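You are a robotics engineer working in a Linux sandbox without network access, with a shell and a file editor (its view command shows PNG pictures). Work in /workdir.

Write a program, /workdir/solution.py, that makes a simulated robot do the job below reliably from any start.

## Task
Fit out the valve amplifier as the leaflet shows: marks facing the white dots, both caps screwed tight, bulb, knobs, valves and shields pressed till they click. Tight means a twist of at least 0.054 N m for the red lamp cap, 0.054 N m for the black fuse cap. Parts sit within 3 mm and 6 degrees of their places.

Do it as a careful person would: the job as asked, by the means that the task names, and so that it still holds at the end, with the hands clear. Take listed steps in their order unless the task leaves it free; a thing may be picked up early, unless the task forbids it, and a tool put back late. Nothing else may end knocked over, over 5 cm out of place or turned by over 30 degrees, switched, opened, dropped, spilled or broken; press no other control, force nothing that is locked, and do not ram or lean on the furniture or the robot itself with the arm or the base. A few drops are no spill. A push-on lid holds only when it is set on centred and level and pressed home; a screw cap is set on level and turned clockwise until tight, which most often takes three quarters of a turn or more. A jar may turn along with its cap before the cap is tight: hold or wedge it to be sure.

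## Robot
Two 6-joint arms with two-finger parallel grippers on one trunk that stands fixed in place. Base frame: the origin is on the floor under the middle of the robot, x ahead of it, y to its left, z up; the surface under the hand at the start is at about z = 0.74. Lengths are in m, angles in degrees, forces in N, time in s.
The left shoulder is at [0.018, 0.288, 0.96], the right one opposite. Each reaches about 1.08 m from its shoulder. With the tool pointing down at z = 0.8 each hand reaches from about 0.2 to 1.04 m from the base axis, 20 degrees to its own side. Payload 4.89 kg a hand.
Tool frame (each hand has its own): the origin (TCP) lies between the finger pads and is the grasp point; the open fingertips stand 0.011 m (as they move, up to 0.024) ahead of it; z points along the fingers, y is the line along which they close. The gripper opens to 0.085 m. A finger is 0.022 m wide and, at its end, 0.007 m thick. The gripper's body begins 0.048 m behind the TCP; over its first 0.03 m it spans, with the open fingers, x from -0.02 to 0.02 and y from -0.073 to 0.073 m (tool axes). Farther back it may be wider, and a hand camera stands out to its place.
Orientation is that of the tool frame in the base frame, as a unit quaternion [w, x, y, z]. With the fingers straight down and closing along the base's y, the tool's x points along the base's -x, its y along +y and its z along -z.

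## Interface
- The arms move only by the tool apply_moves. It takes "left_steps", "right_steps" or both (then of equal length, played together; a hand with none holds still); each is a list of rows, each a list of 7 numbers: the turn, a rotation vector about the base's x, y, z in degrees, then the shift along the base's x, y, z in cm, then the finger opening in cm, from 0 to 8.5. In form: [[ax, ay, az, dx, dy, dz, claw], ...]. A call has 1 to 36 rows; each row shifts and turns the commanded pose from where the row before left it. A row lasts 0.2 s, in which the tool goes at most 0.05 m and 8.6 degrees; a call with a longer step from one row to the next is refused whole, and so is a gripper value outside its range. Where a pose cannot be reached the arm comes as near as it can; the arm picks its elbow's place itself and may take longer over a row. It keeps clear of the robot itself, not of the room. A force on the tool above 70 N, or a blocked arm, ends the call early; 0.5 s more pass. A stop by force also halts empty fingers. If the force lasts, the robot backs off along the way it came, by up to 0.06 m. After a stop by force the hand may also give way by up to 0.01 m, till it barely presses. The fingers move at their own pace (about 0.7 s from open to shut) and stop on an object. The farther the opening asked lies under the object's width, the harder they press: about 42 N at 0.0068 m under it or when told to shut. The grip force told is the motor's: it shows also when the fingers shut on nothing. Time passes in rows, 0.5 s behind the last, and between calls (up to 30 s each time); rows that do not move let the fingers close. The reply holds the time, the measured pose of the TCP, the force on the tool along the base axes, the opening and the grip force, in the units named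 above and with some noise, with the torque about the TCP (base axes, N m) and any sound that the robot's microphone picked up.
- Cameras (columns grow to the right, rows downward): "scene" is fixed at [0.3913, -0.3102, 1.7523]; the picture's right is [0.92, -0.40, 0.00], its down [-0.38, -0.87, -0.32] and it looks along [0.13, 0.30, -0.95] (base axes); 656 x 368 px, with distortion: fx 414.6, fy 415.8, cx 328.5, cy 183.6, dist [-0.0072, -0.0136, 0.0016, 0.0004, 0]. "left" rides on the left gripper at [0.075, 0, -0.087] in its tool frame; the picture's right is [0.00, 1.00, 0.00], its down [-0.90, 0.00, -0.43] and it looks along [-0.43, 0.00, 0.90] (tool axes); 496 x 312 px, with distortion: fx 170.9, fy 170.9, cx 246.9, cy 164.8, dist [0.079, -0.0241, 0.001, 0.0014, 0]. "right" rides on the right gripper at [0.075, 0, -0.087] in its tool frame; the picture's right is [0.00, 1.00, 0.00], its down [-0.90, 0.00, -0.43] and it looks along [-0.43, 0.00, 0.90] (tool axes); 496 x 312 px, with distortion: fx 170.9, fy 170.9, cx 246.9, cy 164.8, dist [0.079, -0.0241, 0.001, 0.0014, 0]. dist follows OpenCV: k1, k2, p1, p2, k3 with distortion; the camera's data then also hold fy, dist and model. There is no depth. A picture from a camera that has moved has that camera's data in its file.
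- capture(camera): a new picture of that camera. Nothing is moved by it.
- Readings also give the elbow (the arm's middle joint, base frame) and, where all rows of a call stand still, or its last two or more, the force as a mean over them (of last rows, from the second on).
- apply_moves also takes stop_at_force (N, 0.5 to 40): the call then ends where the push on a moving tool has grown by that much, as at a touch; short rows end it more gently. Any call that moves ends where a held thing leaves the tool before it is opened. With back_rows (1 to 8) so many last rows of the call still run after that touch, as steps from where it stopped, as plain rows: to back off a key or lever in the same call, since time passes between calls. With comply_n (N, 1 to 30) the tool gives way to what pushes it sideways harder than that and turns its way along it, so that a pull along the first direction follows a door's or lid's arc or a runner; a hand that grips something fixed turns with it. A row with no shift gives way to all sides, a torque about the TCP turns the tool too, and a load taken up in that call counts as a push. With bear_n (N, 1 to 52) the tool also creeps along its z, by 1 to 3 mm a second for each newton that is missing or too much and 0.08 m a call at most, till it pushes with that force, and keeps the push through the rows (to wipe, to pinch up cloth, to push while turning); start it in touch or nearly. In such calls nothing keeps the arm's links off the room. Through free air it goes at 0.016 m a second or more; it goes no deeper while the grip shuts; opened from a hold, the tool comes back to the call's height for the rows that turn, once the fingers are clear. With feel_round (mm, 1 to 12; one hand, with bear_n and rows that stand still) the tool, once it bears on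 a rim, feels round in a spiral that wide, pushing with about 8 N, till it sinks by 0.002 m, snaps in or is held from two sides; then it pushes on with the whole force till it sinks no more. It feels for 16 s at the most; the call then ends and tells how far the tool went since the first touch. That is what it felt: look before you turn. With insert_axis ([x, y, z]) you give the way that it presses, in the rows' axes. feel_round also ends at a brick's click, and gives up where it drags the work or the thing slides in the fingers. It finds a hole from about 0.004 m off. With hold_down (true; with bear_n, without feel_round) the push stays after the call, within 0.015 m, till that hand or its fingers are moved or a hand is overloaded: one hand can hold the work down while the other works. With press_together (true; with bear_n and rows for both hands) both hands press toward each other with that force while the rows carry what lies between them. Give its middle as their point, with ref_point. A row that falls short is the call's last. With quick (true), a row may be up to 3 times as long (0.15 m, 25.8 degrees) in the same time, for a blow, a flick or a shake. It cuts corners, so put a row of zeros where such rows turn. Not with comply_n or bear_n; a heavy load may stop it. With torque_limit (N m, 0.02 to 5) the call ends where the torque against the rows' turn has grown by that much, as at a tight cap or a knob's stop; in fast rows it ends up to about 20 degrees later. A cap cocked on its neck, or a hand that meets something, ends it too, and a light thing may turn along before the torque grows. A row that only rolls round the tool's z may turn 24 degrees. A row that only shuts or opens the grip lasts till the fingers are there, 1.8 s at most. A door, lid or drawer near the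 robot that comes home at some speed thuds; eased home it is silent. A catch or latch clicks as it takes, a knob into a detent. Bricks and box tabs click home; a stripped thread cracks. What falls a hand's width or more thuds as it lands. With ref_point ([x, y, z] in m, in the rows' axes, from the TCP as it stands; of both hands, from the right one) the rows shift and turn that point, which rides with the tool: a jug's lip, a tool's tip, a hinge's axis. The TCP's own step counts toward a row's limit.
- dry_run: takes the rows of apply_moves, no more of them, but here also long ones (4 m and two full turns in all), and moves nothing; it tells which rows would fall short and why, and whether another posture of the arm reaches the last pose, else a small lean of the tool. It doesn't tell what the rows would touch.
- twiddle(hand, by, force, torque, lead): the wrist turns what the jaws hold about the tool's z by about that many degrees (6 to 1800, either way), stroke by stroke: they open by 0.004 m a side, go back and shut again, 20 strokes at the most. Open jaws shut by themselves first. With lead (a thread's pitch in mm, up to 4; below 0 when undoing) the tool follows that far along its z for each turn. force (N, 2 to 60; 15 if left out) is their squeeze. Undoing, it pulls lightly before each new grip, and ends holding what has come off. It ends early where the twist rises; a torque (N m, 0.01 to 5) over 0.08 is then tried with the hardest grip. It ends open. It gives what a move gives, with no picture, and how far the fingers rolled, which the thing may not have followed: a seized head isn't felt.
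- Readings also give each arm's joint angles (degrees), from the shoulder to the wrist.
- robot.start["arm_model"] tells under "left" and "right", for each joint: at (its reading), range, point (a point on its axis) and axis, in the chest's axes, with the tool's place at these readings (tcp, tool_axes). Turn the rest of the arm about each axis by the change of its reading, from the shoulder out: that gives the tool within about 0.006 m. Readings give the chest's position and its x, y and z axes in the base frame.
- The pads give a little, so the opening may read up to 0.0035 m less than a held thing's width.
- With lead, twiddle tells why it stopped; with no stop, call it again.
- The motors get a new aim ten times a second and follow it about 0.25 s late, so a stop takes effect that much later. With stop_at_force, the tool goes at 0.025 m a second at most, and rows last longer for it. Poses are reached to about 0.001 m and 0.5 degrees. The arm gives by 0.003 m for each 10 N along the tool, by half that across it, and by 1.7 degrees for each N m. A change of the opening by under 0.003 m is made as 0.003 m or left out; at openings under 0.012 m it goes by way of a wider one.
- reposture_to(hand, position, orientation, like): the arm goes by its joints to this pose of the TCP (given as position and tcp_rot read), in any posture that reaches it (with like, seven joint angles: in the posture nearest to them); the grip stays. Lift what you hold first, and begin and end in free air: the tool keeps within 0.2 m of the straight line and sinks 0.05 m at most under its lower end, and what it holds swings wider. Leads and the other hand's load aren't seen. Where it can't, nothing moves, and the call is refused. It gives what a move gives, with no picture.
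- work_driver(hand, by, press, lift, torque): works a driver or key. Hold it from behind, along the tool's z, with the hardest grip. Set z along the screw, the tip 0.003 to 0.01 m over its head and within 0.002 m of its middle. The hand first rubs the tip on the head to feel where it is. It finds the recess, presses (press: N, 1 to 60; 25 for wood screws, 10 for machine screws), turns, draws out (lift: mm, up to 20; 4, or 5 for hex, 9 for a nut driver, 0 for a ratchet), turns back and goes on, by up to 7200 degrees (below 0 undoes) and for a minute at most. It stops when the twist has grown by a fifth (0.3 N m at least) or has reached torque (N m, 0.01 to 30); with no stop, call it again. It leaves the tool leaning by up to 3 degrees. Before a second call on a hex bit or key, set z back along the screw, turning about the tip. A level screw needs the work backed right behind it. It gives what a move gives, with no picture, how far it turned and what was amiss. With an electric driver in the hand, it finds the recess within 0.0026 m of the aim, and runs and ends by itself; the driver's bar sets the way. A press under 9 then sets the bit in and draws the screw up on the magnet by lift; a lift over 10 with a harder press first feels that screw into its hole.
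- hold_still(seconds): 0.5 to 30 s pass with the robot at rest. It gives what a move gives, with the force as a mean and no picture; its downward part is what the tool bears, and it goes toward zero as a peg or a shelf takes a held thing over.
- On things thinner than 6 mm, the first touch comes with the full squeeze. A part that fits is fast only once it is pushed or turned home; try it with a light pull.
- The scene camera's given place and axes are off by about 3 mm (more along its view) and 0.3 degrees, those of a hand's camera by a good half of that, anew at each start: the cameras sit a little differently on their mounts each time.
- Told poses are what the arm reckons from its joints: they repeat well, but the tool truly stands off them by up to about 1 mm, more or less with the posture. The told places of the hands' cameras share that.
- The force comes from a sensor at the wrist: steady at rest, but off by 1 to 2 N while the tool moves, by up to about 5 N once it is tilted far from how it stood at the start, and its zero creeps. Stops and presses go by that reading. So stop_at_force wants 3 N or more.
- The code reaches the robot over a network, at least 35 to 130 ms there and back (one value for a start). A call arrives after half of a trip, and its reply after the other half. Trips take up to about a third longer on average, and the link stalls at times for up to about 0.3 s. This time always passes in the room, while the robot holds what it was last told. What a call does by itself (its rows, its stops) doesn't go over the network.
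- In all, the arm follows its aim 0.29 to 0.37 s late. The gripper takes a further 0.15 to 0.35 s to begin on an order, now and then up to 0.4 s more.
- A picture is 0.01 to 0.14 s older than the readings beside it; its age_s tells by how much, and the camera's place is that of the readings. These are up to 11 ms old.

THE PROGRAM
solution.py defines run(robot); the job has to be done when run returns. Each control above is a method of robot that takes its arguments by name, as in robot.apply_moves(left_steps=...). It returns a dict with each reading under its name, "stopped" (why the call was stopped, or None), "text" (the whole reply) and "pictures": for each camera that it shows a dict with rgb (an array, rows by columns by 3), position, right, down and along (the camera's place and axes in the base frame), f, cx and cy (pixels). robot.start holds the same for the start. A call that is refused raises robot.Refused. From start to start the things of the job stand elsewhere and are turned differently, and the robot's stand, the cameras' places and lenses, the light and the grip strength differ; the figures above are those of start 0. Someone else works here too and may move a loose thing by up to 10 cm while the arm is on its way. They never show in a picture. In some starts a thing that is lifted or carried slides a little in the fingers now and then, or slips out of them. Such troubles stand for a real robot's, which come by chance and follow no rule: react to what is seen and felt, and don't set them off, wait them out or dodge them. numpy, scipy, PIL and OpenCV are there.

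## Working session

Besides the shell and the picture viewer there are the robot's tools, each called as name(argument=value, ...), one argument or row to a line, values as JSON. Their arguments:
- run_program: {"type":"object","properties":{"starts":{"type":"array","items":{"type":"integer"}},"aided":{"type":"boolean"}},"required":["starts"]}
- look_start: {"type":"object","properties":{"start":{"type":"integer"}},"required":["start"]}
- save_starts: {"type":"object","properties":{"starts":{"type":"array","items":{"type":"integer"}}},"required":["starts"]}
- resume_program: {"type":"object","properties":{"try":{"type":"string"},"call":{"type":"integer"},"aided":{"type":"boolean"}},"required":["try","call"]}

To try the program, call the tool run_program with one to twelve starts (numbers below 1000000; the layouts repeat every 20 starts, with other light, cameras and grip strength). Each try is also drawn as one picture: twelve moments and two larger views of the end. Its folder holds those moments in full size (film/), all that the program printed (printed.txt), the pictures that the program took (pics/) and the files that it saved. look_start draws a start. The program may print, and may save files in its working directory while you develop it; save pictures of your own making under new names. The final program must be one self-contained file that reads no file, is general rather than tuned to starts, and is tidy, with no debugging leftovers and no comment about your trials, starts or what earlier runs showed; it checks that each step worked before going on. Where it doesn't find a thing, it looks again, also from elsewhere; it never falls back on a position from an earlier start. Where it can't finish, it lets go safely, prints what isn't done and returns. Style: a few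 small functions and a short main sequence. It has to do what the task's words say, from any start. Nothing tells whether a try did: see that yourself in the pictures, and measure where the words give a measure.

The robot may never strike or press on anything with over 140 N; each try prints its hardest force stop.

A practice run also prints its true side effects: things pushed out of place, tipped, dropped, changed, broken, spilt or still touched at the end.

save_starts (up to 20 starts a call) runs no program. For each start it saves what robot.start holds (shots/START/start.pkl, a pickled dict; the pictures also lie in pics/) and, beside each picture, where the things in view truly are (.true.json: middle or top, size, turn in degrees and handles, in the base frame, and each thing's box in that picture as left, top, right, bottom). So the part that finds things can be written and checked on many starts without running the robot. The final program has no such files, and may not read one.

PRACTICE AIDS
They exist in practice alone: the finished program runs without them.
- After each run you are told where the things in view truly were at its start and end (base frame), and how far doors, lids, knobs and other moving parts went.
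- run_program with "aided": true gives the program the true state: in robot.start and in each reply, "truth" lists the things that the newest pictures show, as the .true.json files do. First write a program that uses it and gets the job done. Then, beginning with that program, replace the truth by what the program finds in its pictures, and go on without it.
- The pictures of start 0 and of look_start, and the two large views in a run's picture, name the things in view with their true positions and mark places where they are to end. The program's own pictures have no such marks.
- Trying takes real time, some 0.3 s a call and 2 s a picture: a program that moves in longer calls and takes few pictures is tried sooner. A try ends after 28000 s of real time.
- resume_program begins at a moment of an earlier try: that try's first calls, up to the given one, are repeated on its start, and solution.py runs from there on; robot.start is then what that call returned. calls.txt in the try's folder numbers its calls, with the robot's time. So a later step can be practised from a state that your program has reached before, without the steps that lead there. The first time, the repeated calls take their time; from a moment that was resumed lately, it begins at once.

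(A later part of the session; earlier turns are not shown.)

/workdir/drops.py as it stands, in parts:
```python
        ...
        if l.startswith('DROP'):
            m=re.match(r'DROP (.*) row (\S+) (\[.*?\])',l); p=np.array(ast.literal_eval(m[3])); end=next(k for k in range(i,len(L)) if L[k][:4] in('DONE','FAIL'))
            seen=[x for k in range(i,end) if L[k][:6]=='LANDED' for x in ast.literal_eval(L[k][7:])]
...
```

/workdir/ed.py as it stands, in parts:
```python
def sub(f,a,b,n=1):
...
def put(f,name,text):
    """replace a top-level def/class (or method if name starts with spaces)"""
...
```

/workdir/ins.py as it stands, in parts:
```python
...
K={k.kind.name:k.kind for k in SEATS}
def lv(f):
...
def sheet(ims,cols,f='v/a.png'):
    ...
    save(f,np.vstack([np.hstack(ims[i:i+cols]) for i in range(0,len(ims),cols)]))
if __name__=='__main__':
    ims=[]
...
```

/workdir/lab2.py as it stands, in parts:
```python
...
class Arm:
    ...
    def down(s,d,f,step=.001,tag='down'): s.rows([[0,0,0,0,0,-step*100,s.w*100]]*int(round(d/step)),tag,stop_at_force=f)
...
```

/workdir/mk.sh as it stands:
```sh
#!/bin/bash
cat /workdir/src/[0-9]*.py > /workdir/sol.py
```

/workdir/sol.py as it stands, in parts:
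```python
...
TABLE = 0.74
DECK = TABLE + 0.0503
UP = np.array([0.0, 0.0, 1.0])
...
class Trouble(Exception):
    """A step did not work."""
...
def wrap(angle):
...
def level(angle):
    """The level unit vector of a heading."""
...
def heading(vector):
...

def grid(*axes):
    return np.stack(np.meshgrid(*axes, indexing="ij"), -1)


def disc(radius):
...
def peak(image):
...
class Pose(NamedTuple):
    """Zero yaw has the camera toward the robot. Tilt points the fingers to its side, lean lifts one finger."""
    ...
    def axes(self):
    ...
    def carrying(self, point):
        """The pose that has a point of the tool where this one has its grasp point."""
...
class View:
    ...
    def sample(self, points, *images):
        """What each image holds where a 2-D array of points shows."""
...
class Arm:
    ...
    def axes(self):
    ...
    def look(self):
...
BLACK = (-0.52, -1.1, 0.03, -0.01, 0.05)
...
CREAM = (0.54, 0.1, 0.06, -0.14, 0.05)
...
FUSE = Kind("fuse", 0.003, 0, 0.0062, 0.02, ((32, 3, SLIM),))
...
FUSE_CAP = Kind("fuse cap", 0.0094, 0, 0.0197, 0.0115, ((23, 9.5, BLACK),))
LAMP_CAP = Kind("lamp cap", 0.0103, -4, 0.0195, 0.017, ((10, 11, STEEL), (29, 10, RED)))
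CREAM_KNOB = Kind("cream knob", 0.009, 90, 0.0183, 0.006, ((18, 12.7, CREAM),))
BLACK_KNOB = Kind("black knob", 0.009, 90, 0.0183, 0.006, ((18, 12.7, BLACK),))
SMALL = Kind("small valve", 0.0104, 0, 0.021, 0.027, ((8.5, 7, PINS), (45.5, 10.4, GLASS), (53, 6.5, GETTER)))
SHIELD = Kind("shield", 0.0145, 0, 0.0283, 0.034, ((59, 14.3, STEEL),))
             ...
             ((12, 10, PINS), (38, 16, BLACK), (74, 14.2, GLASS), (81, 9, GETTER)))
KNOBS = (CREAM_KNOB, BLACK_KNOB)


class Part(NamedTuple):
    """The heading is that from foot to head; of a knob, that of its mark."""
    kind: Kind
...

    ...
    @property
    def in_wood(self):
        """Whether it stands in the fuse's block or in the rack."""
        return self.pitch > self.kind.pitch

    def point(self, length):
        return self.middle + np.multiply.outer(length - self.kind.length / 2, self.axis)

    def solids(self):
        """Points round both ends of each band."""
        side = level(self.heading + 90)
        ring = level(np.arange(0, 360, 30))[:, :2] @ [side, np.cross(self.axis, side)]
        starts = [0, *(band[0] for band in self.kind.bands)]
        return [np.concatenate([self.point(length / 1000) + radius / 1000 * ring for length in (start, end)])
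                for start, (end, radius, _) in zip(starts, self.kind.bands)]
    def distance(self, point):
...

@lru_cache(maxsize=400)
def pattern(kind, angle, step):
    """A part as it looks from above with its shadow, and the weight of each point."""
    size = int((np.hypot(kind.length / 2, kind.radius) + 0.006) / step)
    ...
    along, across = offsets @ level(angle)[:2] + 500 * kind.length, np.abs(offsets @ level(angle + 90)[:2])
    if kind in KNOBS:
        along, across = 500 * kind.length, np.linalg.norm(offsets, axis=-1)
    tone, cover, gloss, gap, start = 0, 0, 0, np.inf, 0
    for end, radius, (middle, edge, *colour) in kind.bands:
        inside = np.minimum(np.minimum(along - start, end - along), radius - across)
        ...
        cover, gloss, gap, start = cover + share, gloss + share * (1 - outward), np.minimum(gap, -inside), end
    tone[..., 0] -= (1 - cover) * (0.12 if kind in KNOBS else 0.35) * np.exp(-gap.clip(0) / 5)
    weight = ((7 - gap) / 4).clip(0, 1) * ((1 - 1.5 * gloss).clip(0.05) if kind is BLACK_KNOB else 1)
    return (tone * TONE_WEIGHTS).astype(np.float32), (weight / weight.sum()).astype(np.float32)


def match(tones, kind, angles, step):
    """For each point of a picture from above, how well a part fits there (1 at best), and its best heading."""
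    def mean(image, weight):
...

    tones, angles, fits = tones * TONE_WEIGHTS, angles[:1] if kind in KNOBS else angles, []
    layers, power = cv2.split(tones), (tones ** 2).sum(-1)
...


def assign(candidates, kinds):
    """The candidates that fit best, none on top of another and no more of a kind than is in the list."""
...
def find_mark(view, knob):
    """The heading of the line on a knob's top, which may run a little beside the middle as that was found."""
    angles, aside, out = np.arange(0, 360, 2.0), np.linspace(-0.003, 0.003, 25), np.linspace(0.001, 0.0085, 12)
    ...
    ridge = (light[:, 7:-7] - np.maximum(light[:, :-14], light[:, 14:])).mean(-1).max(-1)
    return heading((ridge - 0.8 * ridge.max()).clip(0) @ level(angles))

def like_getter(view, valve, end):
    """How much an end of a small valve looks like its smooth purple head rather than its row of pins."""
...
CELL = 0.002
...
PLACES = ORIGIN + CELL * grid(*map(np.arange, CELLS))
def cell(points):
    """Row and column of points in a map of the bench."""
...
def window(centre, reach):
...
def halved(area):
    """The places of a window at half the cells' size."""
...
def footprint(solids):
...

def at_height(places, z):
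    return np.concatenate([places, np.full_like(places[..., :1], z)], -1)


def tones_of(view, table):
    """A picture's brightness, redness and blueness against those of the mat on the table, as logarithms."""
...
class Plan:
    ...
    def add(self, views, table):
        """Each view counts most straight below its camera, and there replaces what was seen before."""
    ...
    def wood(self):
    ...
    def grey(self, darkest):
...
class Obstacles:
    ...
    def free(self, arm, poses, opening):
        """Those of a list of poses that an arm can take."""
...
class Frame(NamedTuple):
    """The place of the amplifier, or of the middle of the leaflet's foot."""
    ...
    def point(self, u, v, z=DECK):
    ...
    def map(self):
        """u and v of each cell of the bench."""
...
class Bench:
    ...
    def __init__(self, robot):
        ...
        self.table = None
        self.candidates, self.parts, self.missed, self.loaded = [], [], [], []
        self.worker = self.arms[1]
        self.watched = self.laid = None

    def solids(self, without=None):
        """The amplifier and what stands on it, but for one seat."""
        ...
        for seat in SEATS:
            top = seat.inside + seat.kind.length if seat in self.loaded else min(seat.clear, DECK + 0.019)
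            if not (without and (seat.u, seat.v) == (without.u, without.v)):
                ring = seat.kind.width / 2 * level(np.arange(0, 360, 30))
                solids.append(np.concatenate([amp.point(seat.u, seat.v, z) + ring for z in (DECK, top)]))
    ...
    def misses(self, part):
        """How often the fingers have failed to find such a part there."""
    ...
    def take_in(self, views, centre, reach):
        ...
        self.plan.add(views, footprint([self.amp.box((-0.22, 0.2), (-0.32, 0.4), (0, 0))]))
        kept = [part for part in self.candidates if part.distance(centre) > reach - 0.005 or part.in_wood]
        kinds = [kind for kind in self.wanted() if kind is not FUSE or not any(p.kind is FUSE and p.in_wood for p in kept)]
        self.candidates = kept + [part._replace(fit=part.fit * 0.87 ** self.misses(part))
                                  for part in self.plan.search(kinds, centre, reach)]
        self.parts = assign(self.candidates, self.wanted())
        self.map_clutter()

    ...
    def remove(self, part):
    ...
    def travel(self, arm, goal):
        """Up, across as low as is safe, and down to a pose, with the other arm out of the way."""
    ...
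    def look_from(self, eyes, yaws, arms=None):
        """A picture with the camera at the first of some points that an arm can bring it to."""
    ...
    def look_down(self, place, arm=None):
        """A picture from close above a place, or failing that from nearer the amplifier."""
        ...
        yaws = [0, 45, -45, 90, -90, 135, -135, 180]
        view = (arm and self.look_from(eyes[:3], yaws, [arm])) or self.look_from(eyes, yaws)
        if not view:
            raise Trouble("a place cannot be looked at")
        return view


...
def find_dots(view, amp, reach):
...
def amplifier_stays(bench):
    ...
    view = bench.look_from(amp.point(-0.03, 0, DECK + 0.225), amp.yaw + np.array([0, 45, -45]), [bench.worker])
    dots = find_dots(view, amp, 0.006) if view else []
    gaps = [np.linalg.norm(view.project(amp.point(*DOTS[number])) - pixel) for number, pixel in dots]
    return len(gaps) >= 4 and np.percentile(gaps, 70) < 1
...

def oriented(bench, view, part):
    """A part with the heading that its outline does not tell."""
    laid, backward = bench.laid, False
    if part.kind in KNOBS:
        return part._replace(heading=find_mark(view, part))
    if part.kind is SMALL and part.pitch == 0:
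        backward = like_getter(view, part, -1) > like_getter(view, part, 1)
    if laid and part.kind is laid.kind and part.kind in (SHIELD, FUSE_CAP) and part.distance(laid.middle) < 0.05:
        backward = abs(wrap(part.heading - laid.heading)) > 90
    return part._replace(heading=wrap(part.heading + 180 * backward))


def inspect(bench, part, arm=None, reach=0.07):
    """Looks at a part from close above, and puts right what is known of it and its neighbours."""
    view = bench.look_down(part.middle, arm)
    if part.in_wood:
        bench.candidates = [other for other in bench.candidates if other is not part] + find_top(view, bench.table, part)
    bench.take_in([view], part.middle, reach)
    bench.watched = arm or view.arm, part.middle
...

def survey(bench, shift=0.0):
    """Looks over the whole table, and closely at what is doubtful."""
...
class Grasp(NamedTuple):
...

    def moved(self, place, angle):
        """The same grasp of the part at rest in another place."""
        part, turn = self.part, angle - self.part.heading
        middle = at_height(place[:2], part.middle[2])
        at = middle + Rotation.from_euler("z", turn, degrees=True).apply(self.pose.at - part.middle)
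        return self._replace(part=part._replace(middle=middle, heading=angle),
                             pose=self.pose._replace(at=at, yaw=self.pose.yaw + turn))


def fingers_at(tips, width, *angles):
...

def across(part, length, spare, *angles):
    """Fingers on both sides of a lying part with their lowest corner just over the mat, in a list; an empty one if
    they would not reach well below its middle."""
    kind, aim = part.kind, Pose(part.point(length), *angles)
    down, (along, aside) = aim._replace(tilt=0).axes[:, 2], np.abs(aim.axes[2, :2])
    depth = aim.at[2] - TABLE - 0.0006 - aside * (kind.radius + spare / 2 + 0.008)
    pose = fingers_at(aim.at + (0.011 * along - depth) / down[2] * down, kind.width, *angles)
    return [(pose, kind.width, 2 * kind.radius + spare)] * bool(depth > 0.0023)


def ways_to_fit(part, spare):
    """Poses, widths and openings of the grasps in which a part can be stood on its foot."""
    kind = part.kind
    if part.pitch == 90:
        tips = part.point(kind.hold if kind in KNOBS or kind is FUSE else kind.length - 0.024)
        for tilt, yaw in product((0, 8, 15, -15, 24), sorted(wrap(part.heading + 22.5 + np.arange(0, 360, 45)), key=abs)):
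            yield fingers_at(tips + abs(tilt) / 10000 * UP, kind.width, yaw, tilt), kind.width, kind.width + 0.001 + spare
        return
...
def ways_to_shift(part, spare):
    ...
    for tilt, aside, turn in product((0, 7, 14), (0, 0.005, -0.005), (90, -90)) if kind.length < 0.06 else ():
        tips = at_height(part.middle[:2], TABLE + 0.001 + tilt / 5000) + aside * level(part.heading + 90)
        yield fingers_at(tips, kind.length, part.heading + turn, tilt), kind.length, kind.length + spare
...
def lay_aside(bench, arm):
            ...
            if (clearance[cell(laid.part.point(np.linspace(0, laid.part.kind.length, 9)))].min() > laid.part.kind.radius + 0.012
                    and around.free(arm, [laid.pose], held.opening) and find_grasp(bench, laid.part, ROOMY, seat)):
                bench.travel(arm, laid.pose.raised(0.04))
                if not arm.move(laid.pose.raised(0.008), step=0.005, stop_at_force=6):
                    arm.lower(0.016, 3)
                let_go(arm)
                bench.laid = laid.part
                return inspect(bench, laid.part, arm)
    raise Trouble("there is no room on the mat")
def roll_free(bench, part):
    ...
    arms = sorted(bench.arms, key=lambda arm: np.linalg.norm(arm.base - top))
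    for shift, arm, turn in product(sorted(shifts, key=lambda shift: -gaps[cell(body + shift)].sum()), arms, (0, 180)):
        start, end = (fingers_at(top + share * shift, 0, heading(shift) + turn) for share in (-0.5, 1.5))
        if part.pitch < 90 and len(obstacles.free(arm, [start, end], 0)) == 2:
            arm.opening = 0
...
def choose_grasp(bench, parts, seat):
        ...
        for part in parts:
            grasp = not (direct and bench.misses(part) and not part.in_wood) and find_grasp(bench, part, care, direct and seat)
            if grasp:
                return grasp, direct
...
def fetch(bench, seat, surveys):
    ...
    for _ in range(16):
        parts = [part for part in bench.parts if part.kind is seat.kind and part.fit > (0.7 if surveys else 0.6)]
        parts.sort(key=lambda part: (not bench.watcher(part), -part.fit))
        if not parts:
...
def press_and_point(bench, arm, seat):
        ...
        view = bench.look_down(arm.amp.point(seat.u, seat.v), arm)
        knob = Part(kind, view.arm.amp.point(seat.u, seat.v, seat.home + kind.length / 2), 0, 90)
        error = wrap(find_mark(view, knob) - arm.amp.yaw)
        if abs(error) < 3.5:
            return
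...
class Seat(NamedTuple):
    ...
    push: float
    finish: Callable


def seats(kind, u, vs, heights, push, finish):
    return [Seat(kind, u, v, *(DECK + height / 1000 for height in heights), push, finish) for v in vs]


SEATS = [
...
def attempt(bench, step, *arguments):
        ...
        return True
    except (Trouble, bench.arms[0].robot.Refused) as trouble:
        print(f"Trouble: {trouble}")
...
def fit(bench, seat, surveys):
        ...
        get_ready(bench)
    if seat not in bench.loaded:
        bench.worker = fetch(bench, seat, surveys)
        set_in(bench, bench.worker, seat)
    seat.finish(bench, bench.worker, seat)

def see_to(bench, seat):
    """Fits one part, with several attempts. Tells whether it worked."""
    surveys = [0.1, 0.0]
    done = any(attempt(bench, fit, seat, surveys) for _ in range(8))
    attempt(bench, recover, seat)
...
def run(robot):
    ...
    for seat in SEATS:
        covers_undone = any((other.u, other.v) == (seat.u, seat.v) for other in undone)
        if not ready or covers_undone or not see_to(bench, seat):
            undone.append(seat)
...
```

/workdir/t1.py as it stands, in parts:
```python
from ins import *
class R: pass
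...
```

View /workdir/v/a.png

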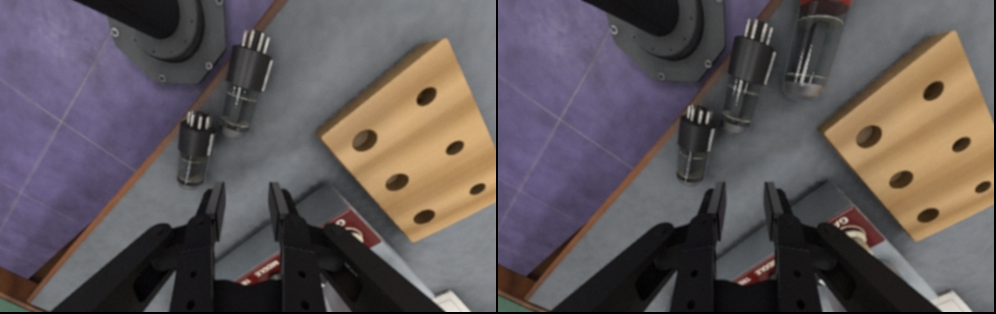

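```bash
cd /workdir && sed -i 's/^from ins import \*/from ins import *\nimport os/' t1.py && python3 t1.py; grep -E '^  #13(4[0-9]|50) ' runs/022_start45/log.txt | cut -c1-200; grep -E 'CAL|SURVEY' runs/022_start45/log.txt | cut -c1-200
```

```text
15 left [74. 74. 74. 74. 45. 65. 45. 45.]
15 right [74. 74. 74. 74. 45. 65. 45. 45.]
15 left [74. 74. 74. 74. 45. 65. 45. 45.]
15 right [74. 74. 74. 74. 45. 65. 45. 45.]
15 left [74. 74. 74. 74. 45. 65. 45. 45.]
15 right [74. 74. 74. 74. 45. 65. 45. 45.]
16 left [-6. -6. -6. -6. -6. 33. 33. 33.]
16 right [-6. -6. -6. -6. -6. 33. 33. 33.]
16 left [-6. -6. -6. -6. -6. 33. 33. 33.]
16 right [-6. -6. -6. -6. -6. 33. 33. 33.]
16 left [-6. -6. -6. -6. -6. 33. 33. 33.]
16 right [-6. -6. -6. -6. -6. 33. 33. 33.]
17 left [ 6.  6.  6.  6.  6. 33. 44. 44.]
17 right [ 6.  6.  6.  6.  6. 33. 44. 44.]
17 left [ 6.  6.  6.  6.  6. 33. 44. 44.]
17 right [ 6.  6.  6.  6.  6. 33. 44. 44.]
17 left [ 6.  6.  6.  6.  6. 33. 44. 44.]
17 right [ 6.  6.  6.  6.  6. 33. 44. 44.]
  #1340 L 12  t 3330.4 [0.6406, -0.0897, 0.9284] F [0.5, -0.2, 0.9] w 0.0377 0.1 
  #1341 pic left
  #1342 L 7  t 3332.8 [0.5553, -0.1608, 0.9326] F [0.9, 0.3, 0.2] w 0.0377 0.1 
  #1343 pic left
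  #1344 L 11  t 3336.0 [0.5955, -0.1605, 0.9055] F [0.7, 0.0, 0.5] w 0.0377 0.0 
  #1345 L 7 {'stop_at_force': 6} t 3338.1 [0.595, -0.1614, 0.8755] F [0.7, -0.5, 0.7] w 0.0377 0.1 
  #1346 L 1  t 3339.1 [0.595, -0.1614, 0.8758] F [0.8, -0.5, 0.6] w 0.0377 0.0 
  #1347 L 1  t 3340.1 [0.5957, -0.1607, 0.8746] F [0.3, -0.7, 0.9] w 0.0377 0.1 
  #1348 L 1  t 3341.1 [0.5955, -0.1609, 0.8749] F [0.3, -0.6, 0.8] w 0.0377 0.0 
  #1349 L 2  t 3343.5 [0.5955, -0.1608, 0.875] F [0.5, -0.7, 0.8] w 0.0288 25.1 
  #1350 L 1  t 3344.5 [0.5955, -0.1609, 0.8751] F [0.1, -0.6, 0.6] w 0.0288 25.0 
CAL left [ 0.5955 -0.09   -0.129 ] [   0.5  -31.  -114.4] [-0.16  0.06  0.04]
CAL right [ 0.5961 -0.0896  0.0727] [   0.6  -31.7 -112.3] [-0.12  0.03 -0.13]
SURVEY 18 weak: ['power valve [0.377 0.061] h301 fit0.64']
SURVEY 15 weak: ['small valve [0.623 0.204] h153 fit0.71', 'power valve [0.377 0.061] h301 fit0.63']
SURVEY 16 weak: ['power valve [0.377 0.061] h301 fit0.63']
SURVEY 14 weak: ['small valve [0.623 0.204] h153 fit0.70', 'power valve [0.377 0.062] h299 fit0.69']
SURVEY 14 weak: ['small valve [0.621 0.205] h153 fit0.71', 'small valve [0.656 0.14 ] h83 fit0.70', 'power valve [0.378 0.062] h299 fit0.72']
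SURVEY 13 weak: ['power valve [0.377 0.061] h301 fit0.62']
SURVEY 5 weak: ['shield [0.811 0.334] h91 fit0.71', 'power valve [0.377 0.061] h301 fit0.63']
SURVEY 3 weak: ['power valve [0.378 0.061] h301 fit0.63']
SURVEY 5 weak: ['fuse cap [0.86  0.287] h171 fit0.70', 'shield [0.828 0.316] h169 fit0.63', 'power valve [0.377 0.061] h301 fit0.63']
```

```bash
cd /workdir && cat > t2.py <<'E'
from ins import *
import re
ims=[]
for s,k in ((42,'cream knob'),(43,'cream knob'),(45,'lamp cap'),(43,'fuse cap'),(44,'fuse cap'),(45,'fuse cap')):
    L=[l for l in open(f'runs/022_start{s}/log.txt').read().split('\n') if l[:3]!='  #']
    i=next(i for i,l in enumerate(L) if l.startswith('DROP '+k)); n=[int(l.split()[1]) for l in L[i:] if l.startswith('INSPECT')][:2]
    print(s,k,n)
    d=lv(f'runs/022_start{s}/insp_{n[0]:03d}.pkl'); ims.append(d['v'].rgb[:230,60:440]*110/np.median(d['v'].rgb))
sheet(ims,3)
E
python3 t2.py
```

```text
42 cream knob [27, 29]
43 cream knob [37, 39]
45 lamp cap [35, 37]
43 fuse cap [18, 20]
44 fuse cap [13, 15]
45 fuse cap [14, 16]
```

View /workdir/v/a.png

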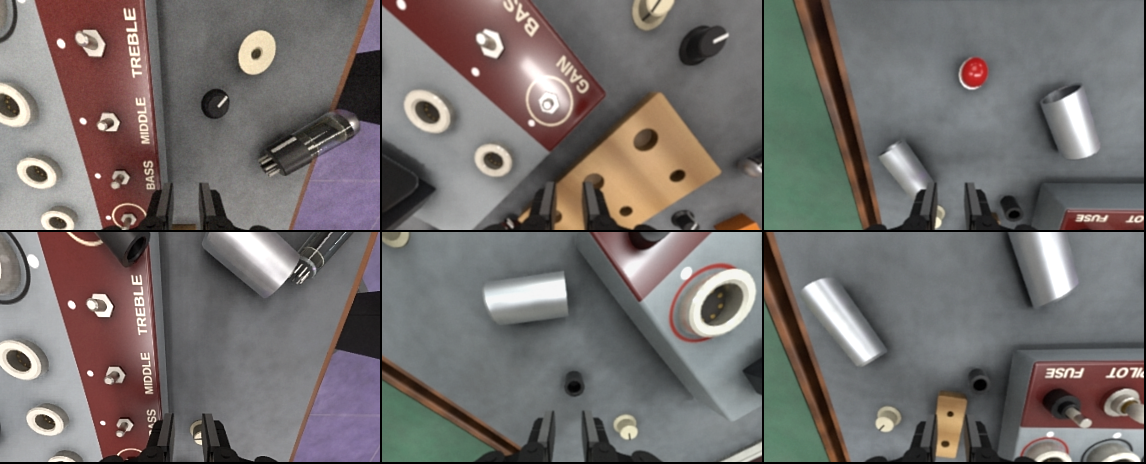

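```bash
cd /workdir
cat > t3.py <<'E'
from ins import *
def ridge(view, knob):
    angles, aside, out = np.arange(0, 360, 2.0), np.linspace(-0.003, 0.003, 25), np.linspace(0.001, 0.0085, 12)
    points = (knob.point(knob.kind.length) + level(angles + 90)[:, None, None] * aside[:, None, None]
              + level(angles)[:, None, None] * out[:, None])
    light, = view.sample(points.reshape(len(angles), -1, 3), np.log(view.rgb.mean(-1) + 12))
    light = light.reshape(points.shape[:3]) * (1 if knob.kind is BLACK_KNOB else -1)
    r=(light[:, 7:-7] - np.maximum(light[:, :-14], light[:, 14:]))
    return r.mean(-1).max(), r[...,6:].mean(-1).max()
R={}
for f in sorted(glob.glob('runs/02[012]_start*/insp*.pkl')):
    d=lv(f)
    for p in d['parts']:
        if p.kind in KNOBS:
            t=[t for t in d['truth'] if 'knob' in t['name'] and p.distance(np.array(t['centre']))<.006]
            if t: R.setdefault((p.kind.name,round(t[0]['tilt']/90)),[]).append(ridge(d['v'],p))
for k,v in R.items(): print(k,len(v),np.percentile(v,[0,5,50,100],axis=0).T.round(2).tolist())
E
python3 t3.py
cat > t4.py <<'E'
from ins import *
import re
def pairs():
  for s in (47,50,41,42,43,44,45,48):
    L=[l for l in open(f'runs/022_start{s}/log.txt').read().split('\n') if l[:3]!='  #']
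    for i,l in enumerate(L):
        if l.startswith('DROP'):
            k=re.match('DROP (.*) row',l)[1]
            a=[int(x.split()[1]) for x in L[:i] if x.startswith('STAYS')][-1]; b=[int(x.split()[1]) for x in L[i:] if x.startswith('STAYS')][:1]
            if not b: continue
            A,B=(lv(f'runs/022_start{s}/deck_{n:03d}.pkl') for n in (a,b[0]))
            if A['side']==B['side']: yield s,K[k],A,B
def change(A,B,kind):
    amp=Frame(*A['amp']); u,v=np.arange(-0.09,0.095,.001),np.arange(-0.155,0.155,.001)
    places=amp.point(u[:,None],v,DECK+kind.height)
    (old,f0),(new,f1)=(w.sample(places,np.log(w.rgb+12),w.free) for w in (A['v'],B['v']))
    new=new-np.median(new-old,(0,1))
    ch=np.maximum(new-cv2.dilate(old,disc(1)),cv2.erode(old,disc(1))-new).max(-1)*(f0*f1>.99)
    return places,np.exp(new)-12,ch
if __name__=='__main__':
    ims=[];q=[]
    for s,k,A,B in pairs():
        P,im,ch=change(A,B,k); n=(ch>.15).sum(); q.append(n)
        if n>40:
            o=np.hstack([im,np.dstack([ch*600]*3).clip(0,255)]); o=np.ascontiguousarray(o); cv2.putText(o,f'{s} {k.name} {n}',(315,12),0,.4,(255,255,0),1); ims.append(o)
    print(sorted(q)); sheet(ims,2)
E
python3 t4.py
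```

```text
('cream knob', 0) 64 [[0.4, 0.43, 0.74, 1.17], [0.42, 0.47, 0.74, 1.24]]
('black knob', 0) 101 [[0.42, 0.53, 0.79, 1.29], [0.44, 0.56, 0.81, 1.36]]
('cream knob', 2) 18 [[0.05, 0.05, 0.08, 0.12], [0.01, 0.01, 0.02, 0.03]]
('cream knob', 1) 3 [[-0.0, -0.0, -0.0, 0.01], [0.09, 0.1, 0.12, 0.16]]Traceback (most recent call last):
  File "/workdir/t4.py", line 22, in <module>
    for s,k,A,B in pairs():
                   ~~~~~^^
  File "/workdir/t4.py", line 12, in pairs
    if A['side']==B['side']: yield s,K[k],A,B
                                     ~^^^
KeyError: 'fuse row 14/14 [0.6883, -0.3587, 0.8694]'
```

View /workdir/v/a.png

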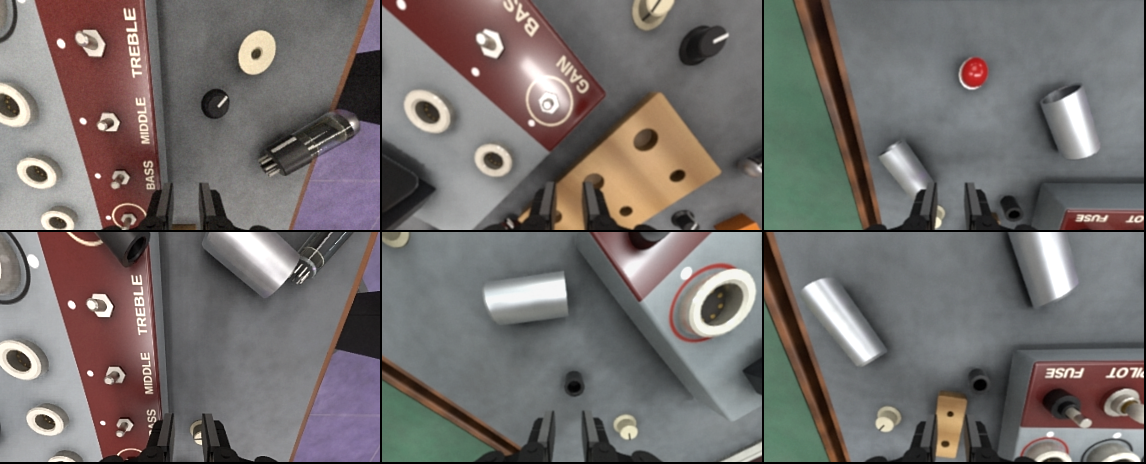

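```bash
cd /workdir && sed -i "s/DROP (.\*) row'/DROP (.*?) row'/" t4.py && python3 t4.py
```

```text
[np.int64(0), np.int64(0), np.int64(0), np.int64(0), np.int64(0), np.int64(0), np.int64(0), np.int64(0), np.int64(0), np.int64(0), np.int64(0), np.int64(0), np.int64(5), np.int64(6), np.int64(16), np.int64(25), np.int64(25), np.int64(28), np.int64(31), np.int64(37), np.int64(40), np.int64(49), np.int64(60), np.int64(62), np.int64(66), np.int64(67), np.int64(70), np.int64(72), np.int64(75), np.int64(81), np.int64(81), np.int64(85), np.int64(91), np.int64(103), np.int64(107), np.int64(110), np.int64(121), np.int64(130), np.int64(148), np.int64(153), np.int64(179), np.int64(188), np.int64(191), np.int64(210), np.int64(220), np.int64(221), np.int64(248), np.int64(278), np.int64(292), np.int64(386), np.int64(408), np.int64(480), np.int64(586), np.int64(657), np.int64(678), np.int64(695), np.int64(710), np.int64(783), np.int64(835), np.int64(955), np.int64(978), np.int64(1066), np.int64(1270), np.int64(1624), np.int64(1749), np.int64(4040)]
```

View /workdir/v/a.png

```text
read_image /workdir/v/a.png failed: ret.returncode=1, ret.stderr=b'convert: the picture is 1244x4301 pixels; each side may be at most 4096\n'
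```

```bash
cd /workdir && python3 - <<'E'
from t4 import *
ims=[];q=[]
for s,k,A,B in pairs():
    P,im,ch=change(A,B,k); m=cv2.morphologyEx(cv2.morphologyEx((ch>.2).astype(np.uint8),cv2.MORPH_CLOSE,disc(2)),cv2.MORPH_OPEN,disc(1))
    n,lab,st,_=cv2.connectedComponentsWithStats(m); a=st[1:,4].max() if n>1 else 0; r=a/(2e6*k.radius*k.length)
    q.append(round(float(r),2))
    if r>.2:
        o=np.ascontiguousarray(np.hstack([im,np.dstack([ch*400,ch*400,m*200]).clip(0,255)])); cv2.putText(o,f'{s} {k.name} {r:.2f}',(315,12),0,.45,(255,255,0),1); ims.append(cv2.resize(o,None,fx=.7,fy=.7,interpolation=cv2.INTER_AREA))
print(sorted(q)); sheet(ims,3)
E
```

```text
[0.0, 0.0, 0.0, 0.0, 0.0, 0.0, 0.0, 0.0, 0.0, 0.0, 0.0, 0.0, 0.0, 0.0, 0.0, 0.0, 0.0, 0.0, 0.0, 0.0, 0.0, 0.0, 0.0, 0.0, 0.0, 0.0, 0.0, 0.0, 0.0, 0.0, 0.0, 0.0, 0.0, 0.0, 0.01, 0.01, 0.01, 0.01, 0.01, 0.01, 0.01, 0.01, 0.01, 0.01, 0.02, 0.02, 0.02, 0.03, 0.08, 0.13, 0.13, 0.14, 0.2, 0.23, 0.25, 0.38, 0.61, 0.79, 1.05, 1.21, 1.24, 1.32, 1.37, 1.41, 1.7, 1.84]
```

View /workdir/v/a.png

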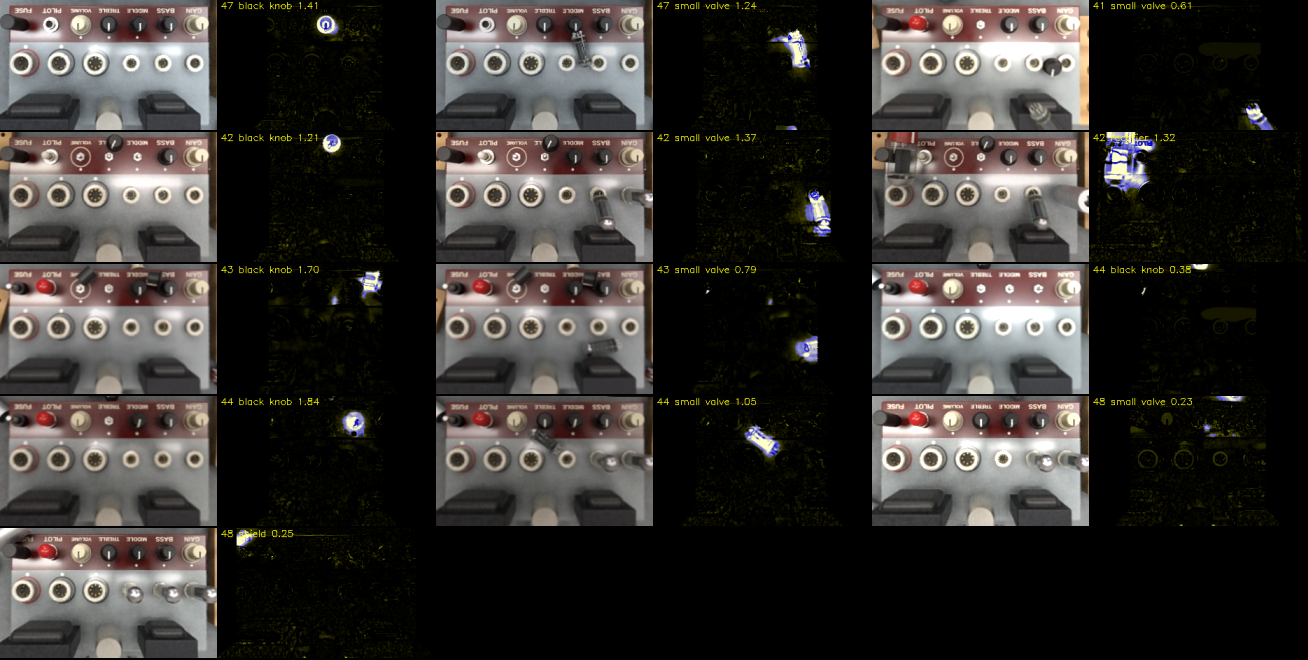

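```bash
cd /workdir && python3 - <<'E'
from ed import *
# ---- parts
sub('2','0.006, ((18, 12.7, CREAM),))','0.006, ((3.5, 12.7, CREAM), (18, 9.6, CREAM)))')
sub('2','0.006, ((18, 12.7, BLACK),))','0.006, ((3.5, 12.7, BLACK), (18, 9.6, BLACK)))')
sub('2','''KNOBS = (CREAM_KNOB, BLACK_KNOB)
''','''KNOBS = (CREAM_KNOB, BLACK_KNOB)
TOPPLED_PITCH = {FUSE_CAP: 90, LAMP_CAP: 90, CREAM_KNOB: -9, BLACK_KNOB: -9}
''')
sub('2','''"""The heading is that from foot to head; of a knob, that of its mark."""''','''"""The heading is that from foot to head; of an upright knob, that of its mark."""''')
put('2','    in_wood','''
    def in_wood(self):
        """Whether it stands in the fuse's block or in the rack."""
        return self.pitch == 90 and self.kind not in TOPPLED_PITCH

    @property
    def toppled(self):
        return self.pitch != self.kind.pitch and not self.in_wood

    @property
    def on_deck(self):
        return self.middle[2] > DECK + 0.002 and not self.in_wood
''')
sub('2','''@lru_cache(maxsize=400)
def pattern(kind, angle, step):''','''def at_rest(kind, place, angle, pitch, fit=1.0):
    height = kind.height if pitch == kind.pitch else kind.length / 2 if abs(pitch) == 90 else 0.011
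    return Part(kind, at_height(place[:2], TABLE + height), angle, pitch, fit)


@lru_cache(maxsize=400)
def pattern(kind, upright, angle, step):''')
sub('2','''    if kind in KNOBS:
        along, across = 500 * kind.length, np.linalg.norm(offsets, axis=-1)
    tone, cover, gloss, gap, start = 0, 0, 0, np.inf, 0
    for end, radius, (middle, edge, *colour) in kind.bands:''','''    bands = [(1000 * kind.length, 1000 * kind.radius, kind.bands[-1][2])] if upright else kind.bands
    if upright:
        along, across = 500 * kind.length, np.linalg.norm(offsets, axis=-1)
    tone, cover, gloss, gap, start = 0, 0, 0, np.inf, 0
    for end, radius, (middle, edge, *colour) in bands:''')
sub('2','(0.12 if kind in KNOBS else 0.35)','(0.12 if upright else 0.35)')
sub('2','if kind is BLACK_KNOB else 1)\n    return (tone','if upright and kind is BLACK_KNOB else 1)\n    return (tone')
sub('2','def match(tones, kind, angles, step):','def match(tones, kind, upright, angles, step):')
sub('2','angles[:1] if kind in KNOBS else angles','angles[:1] if upright else angles')
sub('2','pattern(kind, angle, step)\n        light','pattern(kind, upright, angle, step)\n        light')
sub('2','''"""The heading of the line on a knob's top, which may run a little beside the middle as that was found."""''','''"""The heading of the line on a knob's top, if there is one. It may run a little beside the middle."""''')
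sub('2','''    return heading((ridge - 0.8 * ridge.max()).clip(0) @ level(angles))''','''    return heading((ridge - 0.8 * ridge.max()).clip(0) @ level(angles)) if ridge.max() > 0.2 else None''')
sub('3','''def at_height(places, z):
    return np.concatenate([places, np.full_like(places[..., :1], z)], -1)


''','')
sub('1','''def grid(*axes):''','''def at_height(places, z):
    return np.concatenate([places, np.full_like(places[..., :1], z)], -1)


def grid(*axes):''')
# ---- bench
put('3','    search','''
    def search(self, kinds, dropped, region):
        """What may be parts at rest in a region of the mat. Those of a kind that was dropped may have toppled."""
        tones = self.tones * (1 - cv2.dilate(self.wood(), disc(1)))[..., None]
        column, row, width, height = cv2.boundingRect(cv2.dilate(np.uint8(region), np.ones((51, 51))))
        area = np.s_[row:row + height, column:column + width]
        places, wanted, found = PLACES[area], (cv2.dilate(self.mat(), disc(8)) * region)[area], []
        toppled = [(kind, pitch) for kind, pitch in TOPPLED_PITCH.items() if kind in dropped and kind in kinds]
        for kind, pitch in [(kind, kind.pitch) for kind in dict.fromkeys(kinds)] + toppled:
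            fits, headings = match(tones[area], kind, pitch == 90, np.arange(0, 360, 12), CELL)
            fits *= wanted
            for _ in range(kinds.count(kind) + 3):
                best = peak(fits)
                if fits[best] > 0.5:
                    found.append(refine(tones, at_rest(kind, places[best], headings[best], pitch)))
                    fits[np.linalg.norm(places - places[best], axis=-1) < 1.5 * kind.radius] = 0
        return found
''')
put('3','refine','''
def refine(tones, part):
    """A roughly placed part's exact place and heading, tried both ways round."""
    area = window(part.middle, part.kind.length / 2 + 0.018)
    places, tones = halved(area), cv2.resize(tones[area], None, fx=2, fy=2, interpolation=cv2.INTER_CUBIC)
    angles = np.add.outer([0, 180], part.heading + np.arange(-9, 10, 2)).ravel() % 360
    fits, headings = match(tones, part.kind, part.pitch == 90, angles, CELL / 2)
    fits *= np.linalg.norm(places - part.middle[:2], axis=-1) < 0.007
    weights = (fits - fits.max() + 0.015).clip(0) * (np.abs(wrap(headings - headings[peak(fits)])) < 90)
    return at_rest(part.kind, np.tensordot(weights, places) / weights.sum(), headings[peak(fits)], part.pitch, fits.max())
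''')
sub('3','''        self.candidates, self.parts, self.missed, self.loaded = [], [], [], []
        self.worker = self.arms[1]
        self.watched = self.laid = None
''','''        self.candidates, self.parts, self.missed, self.dropped, self.loaded = [], [], [], [], []
        self.worker = self.arms[1]
        self.watched = self.laid = self.deck_view = None
''')
sub('3','''            top = seat.inside + seat.kind.length if seat in self.loaded else min(seat.clear, DECK + 0.019)
            if not (without and (seat.u, seat.v) == (without.u, without.v)):
''','''            top = min(other.clear for other in SEATS if other.shares_place(seat))
            if seat in self.loaded:
                top = (seat.inside if seat is self.loaded[-1] else seat.home) + seat.kind.length
            if not (without and without.shares_place(seat)):
''')
sub('3','''        kept = [part for part in self.candidates if part.distance(centre) > reach - 0.005 or part.in_wood]
''','''        region = (np.linalg.norm(PLACES - centre[:2], axis=-1) < reach) & (self.backdrop() < 0.02)
        kept = [part for part in self.candidates if part.distance(centre) > reach - 0.005 or part.in_wood or part.on_deck]
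''')
sub('3','self.plan.search(kinds, centre, reach)]','self.plan.search(kinds, self.dropped, region)]')
put('3','    map_clutter','''
    def backdrop(self):
        """The height of the sloping leaflets and the wall behind."""
        (u, v), (behind, along) = self.amp.map(), self.leaflet.map()
        leaflets = np.maximum((behind + 0.004) * (np.abs(along) < 0.218), (u - 0.19) * ((v > 0.39) | (v < -0.55)))
        return np.maximum(2 * leaflets, u > 0.39)

    def map_clutter(self):
        """What is neither mat nor part is taken as a finger high."""
        mat = self.plan.mat()
        self.table = footprint([PLACES[mat > 0]])
        resting = footprint(solid for part in self.parts if not part.in_wood for solid in part.solids())
        known = self.plan.grey(-2) * cv2.dilate(mat, disc(8)) | cv2.dilate(resting, disc(1))
        beyond = CELL * cv2.distanceTransform(1 - self.table, cv2.DIST_L2, 3) * (self.amp.map()[0] > -0.2)
        rise = np.maximum(0.021 * self.table, (beyond - 0.04).clip(0, 0.08))
        rise *= cv2.morphologyEx(1 - known, cv2.MORPH_OPEN, disc(3))
        self.clutter = (TABLE + np.maximum(rise, self.backdrop())).astype(np.float32)
''')
sub('3','''        view = (arm and self.look_from(eyes[:3], yaws, [arm])) or self.look_from(eyes, yaws)
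        if not view:
            raise Trouble("a place cannot be looked at")
        return view
''','''        return (arm and self.look_from(eyes[:3], yaws, [arm])) or self.look_from(eyes, yaws)
''')
# ---- find
sub('4','''    dots = find_dots(view, amp, 0.006) if view else []
''','''    bench.deck_view = bench.deck_view or view
    dots = find_dots(view, amp, 0.006) if view else []
''')
put('4','oriented','''
def oriented(bench, view, part):
    """A part with the heading that its outline does not tell. A dropped knob that shows no mark is upside down."""
    laid, backward = bench.laid, False
    if part.kind in KNOBS and part.pitch == 90:
        mark = find_mark(view, part)
        return part._replace(pitch=-90 if part.kind in bench.dropped else 90) if mark is None else part._replace(heading=mark)
    if part.kind is SMALL and part.pitch == 0:
        backward = like_getter(view, part, -1) > like_getter(view, part, 1)
    if laid and part.kind is laid.kind and part.kind in (SHIELD, FUSE_CAP) and part.distance(laid.middle) < 0.05:
        backward = abs(wrap(part.heading - laid.heading)) > 90
    return part._replace(heading=wrap(part.heading + 180 * backward))
''')
sub('4','''    view = bench.look_down(part.middle, arm)
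    if part.in_wood:''','''    view = bench.look_down(part.middle, arm)
    if not view:
        return bench.remove(part)
    if part.in_wood:''')
sub('4','''def survey(bench, shift=0.0):''','''def search_deck(bench, kind):
    """Looks whether a part has come to lie on the amplifier, by what has changed in the picture of it."""
    before, amp = bench.deck_view, bench.amp
    bench.travel(before.arm, before.pose)
    places = amp.point(np.arange(-0.12, 0.11, 0.001)[:, None], np.arange(-0.18, 0.18, 0.001), DECK + kind.height + 0.001)
    (old, old_free), (new, new_free) = (view.sample(places, np.log(view.rgb + 12), view.free)
                                        for view in (before, before.arm.look()))
    new -= np.median(new - old, (0, 1))
    change = np.maximum(new - cv2.dilate(old, disc(1)), cv2.erode(old, disc(1)) - new).max(-1) * (old_free * new_free > 0.99)
    count, labels = cv2.connectedComponents(cv2.morphologyEx(np.uint8(change > 0.3), cv2.MORPH_CLOSE, disc(2)))
    bench.candidates = [part for part in bench.candidates if not part.on_deck]
    for blob in (places[labels == label] for label in range(1, count)):
        middle = blob.mean(0)
        u, v = (values[cell(middle)] for values in amp.map())
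        if len(blob) > 1e6 * kind.radius * kind.length and abs(u) < 0.083 and abs(v) < 0.144:
            bench.candidates.append(Part(kind, middle, heading(np.linalg.eigh(np.cov(blob.T))[1][:, -1]), kind.pitch, 0.99))
    bench.parts, bench.watched = assign(bench.candidates, bench.wanted()), None


def survey(bench, shift=0.0):''')
# ---- hands
put('5','    moved','''
    def moved(self, place, angle):
        """The same grasp of the part at rest in another place. One that has toppled is tipped over on the way."""
        part, pose = self.part, self.pose
        tipped = part.toppled and pose.tilt > 40
        laid = at_rest(part.kind, place, angle, part.kind.pitch if tipped else part.pitch)
        pose = Pose(laid.middle + 0.004 * tipped * UP, pose.yaw + angle - part.heading, pose.tilt - 75 * tipped, pose.lean)
        return self._replace(part=laid, pose=pose.carrying(self.in_tool(part.middle)))
''')
put('5','across','''
def across(part, length, spare, *angles):
    """Fingers on both sides of a part, with their lowest corner just over the ground and well below its middle."""
    kind, aim = part.kind, Pose(part.point(length), *angles)
    down, (along, aside) = aim._replace(tilt=0).axes[:, 2], np.abs(aim.axes[2, :2])
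    for ground in DECK + np.array([0.002, 0.0072, 0.0124]) if part.on_deck else [TABLE]:
        depth = aim.at[2] - ground - 0.0006 - aside * (kind.radius + spare / 2 + 0.008)
        tips = aim.at + (0.011 * along - depth) / down[2] * down
        if depth > 0.0023:
            yield fingers_at(tips, kind.width, *angles), kind.width, 2 * kind.radius + spare
''')
sub('5','''    if part.pitch == 90:
        yield from [] if part.in_wood else ways_to_fit(part, spare)
        return
''','''    for turn, tilt in product(range(0, 360, 45) if abs(part.pitch) == 90 else [0], (45, 52)) if part.toppled else ():
        yield from across(part, 0.6 * kind.length, spare, part.heading + turn, tilt)
    if abs(part.pitch) == 90:
        yield from [] if part.in_wood else ways_to_fit(part, spare)
        return
''')
sub('5','''tips = at_height(part.middle[:2], TABLE + 0.001 + tilt / 5000) + aside * level(part.heading + 90)''','''tips = part.middle + (0.001 + tilt / 5000 - kind.height) * UP + aside * level(part.heading + 90)''')
sub('5','''        tips = part.point(kind.hold if kind in KNOBS or kind is FUSE else kind.length - 0.024)
''','''        tips = part.point(kind.hold if kind.length < 0.05 else kind.length - 0.024)
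''')
sub('5','''    if part.pitch == 90:
        tips''','''    if abs(part.pitch) == 90:
        tips''')
sub('5','''and around.free(arm, [laid.pose], held.opening) and find_grasp(bench, laid.part, ROOMY, seat)):''','''and around.free(arm, [laid.pose], held.opening)
                    and (held.part.toppled or find_grasp(bench, laid.part, ROOMY, seat))):''')
sub('5','''    for shift, arm, turn in product(sorted(shifts, key=lambda shift: -gaps[cell(body + shift)].sum()), arms, (0, 180)):
''','''    turns = (0, 180, 90, -90, 45, -45, 135, -135)
    for shift, turn, arm in product(sorted(shifts, key=lambda shift: -gaps[cell(body + shift)].sum()), turns, arms):
''')
sub('5','if part.pitch < 90 and len(','if abs(part.pitch) < 90 and len(')
sub('5','''            grasp = not (direct and bench.misses(part) and not part.in_wood) and find_grasp(bench, part, care, direct and seat)
''','''            awkward = part.toppled or part.on_deck or bench.misses(part) and not part.in_wood
            grasp = not (direct and awkward) and find_grasp(bench, part, care, direct and seat)
''')
sub('5','''and part.fit > (0.7 if surveys else 0.6)]
''','''and (part.fit > 0.7 or not surveys)]
        parts = [part for part in parts if part.on_deck] or parts
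''')
# ---- job
sub('6','''        error = wrap(find_mark(view, knob) - arm.amp.yaw)
''','''        mark = find_mark(view, knob)
        if mark is None:
            raise Trouble(f"the mark of the {kind.name} is not seen")
        error = wrap(mark - arm.amp.yaw)
''')
sub('6','''        knob = Part(kind, view.arm.amp.point(seat.u, seat.v, seat.home + kind.length / 2), 0, 90)
        mark = find_mark(view, knob)
''','''        mark = view and find_mark(view, Part(kind, view.arm.amp.point(seat.u, seat.v, seat.home + kind.length / 2), 0, 90))
''')
sub('6','''    finish: Callable

''','''    finish: Callable

    def shares_place(self, other):
        return (self.u, self.v) == (other.u, other.v)

''')
sub('6','''        covers_undone = any((other.u, other.v) == (seat.u, seat.v) for other in undone)
        if not ready or covers_undone or not see_to(bench, seat):''','''        if not ready or any(map(seat.shares_place, undone)) or not see_to(bench, seat):''')
sub('6','''            let_go(arm)
            inspect(bench, part, arm, 0.11)
''','''            bench.dropped.append(part.kind)
            let_go(arm)
            inspect(bench, part, arm, 0.11)
''')
sub('6','''    if seat not in bench.loaded:
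        bench.worker = fetch''','''    if seat not in bench.loaded:
        if seat.kind in bench.dropped:
            search_deck(bench, seat.kind)
        bench.worker = fetch''')
sub('6','''    surveys = [0.1, 0.0]
''','''    surveys, bench.deck_view = [0.1, 0.0], None
''')
sub('6','except (Trouble, bench.arms[0].robot.Refused) as trouble:','except (Trouble, ValueError, bench.arms[0].robot.Refused) as trouble:')
E
./mk.sh; python3 -c "import sol"; grep -n "def window" -A2 sol.py
```

```text
468:def window(centre, reach):
469-    return tuple(map(slice, cell(centre - reach), cell(centre + reach)))
470-
```

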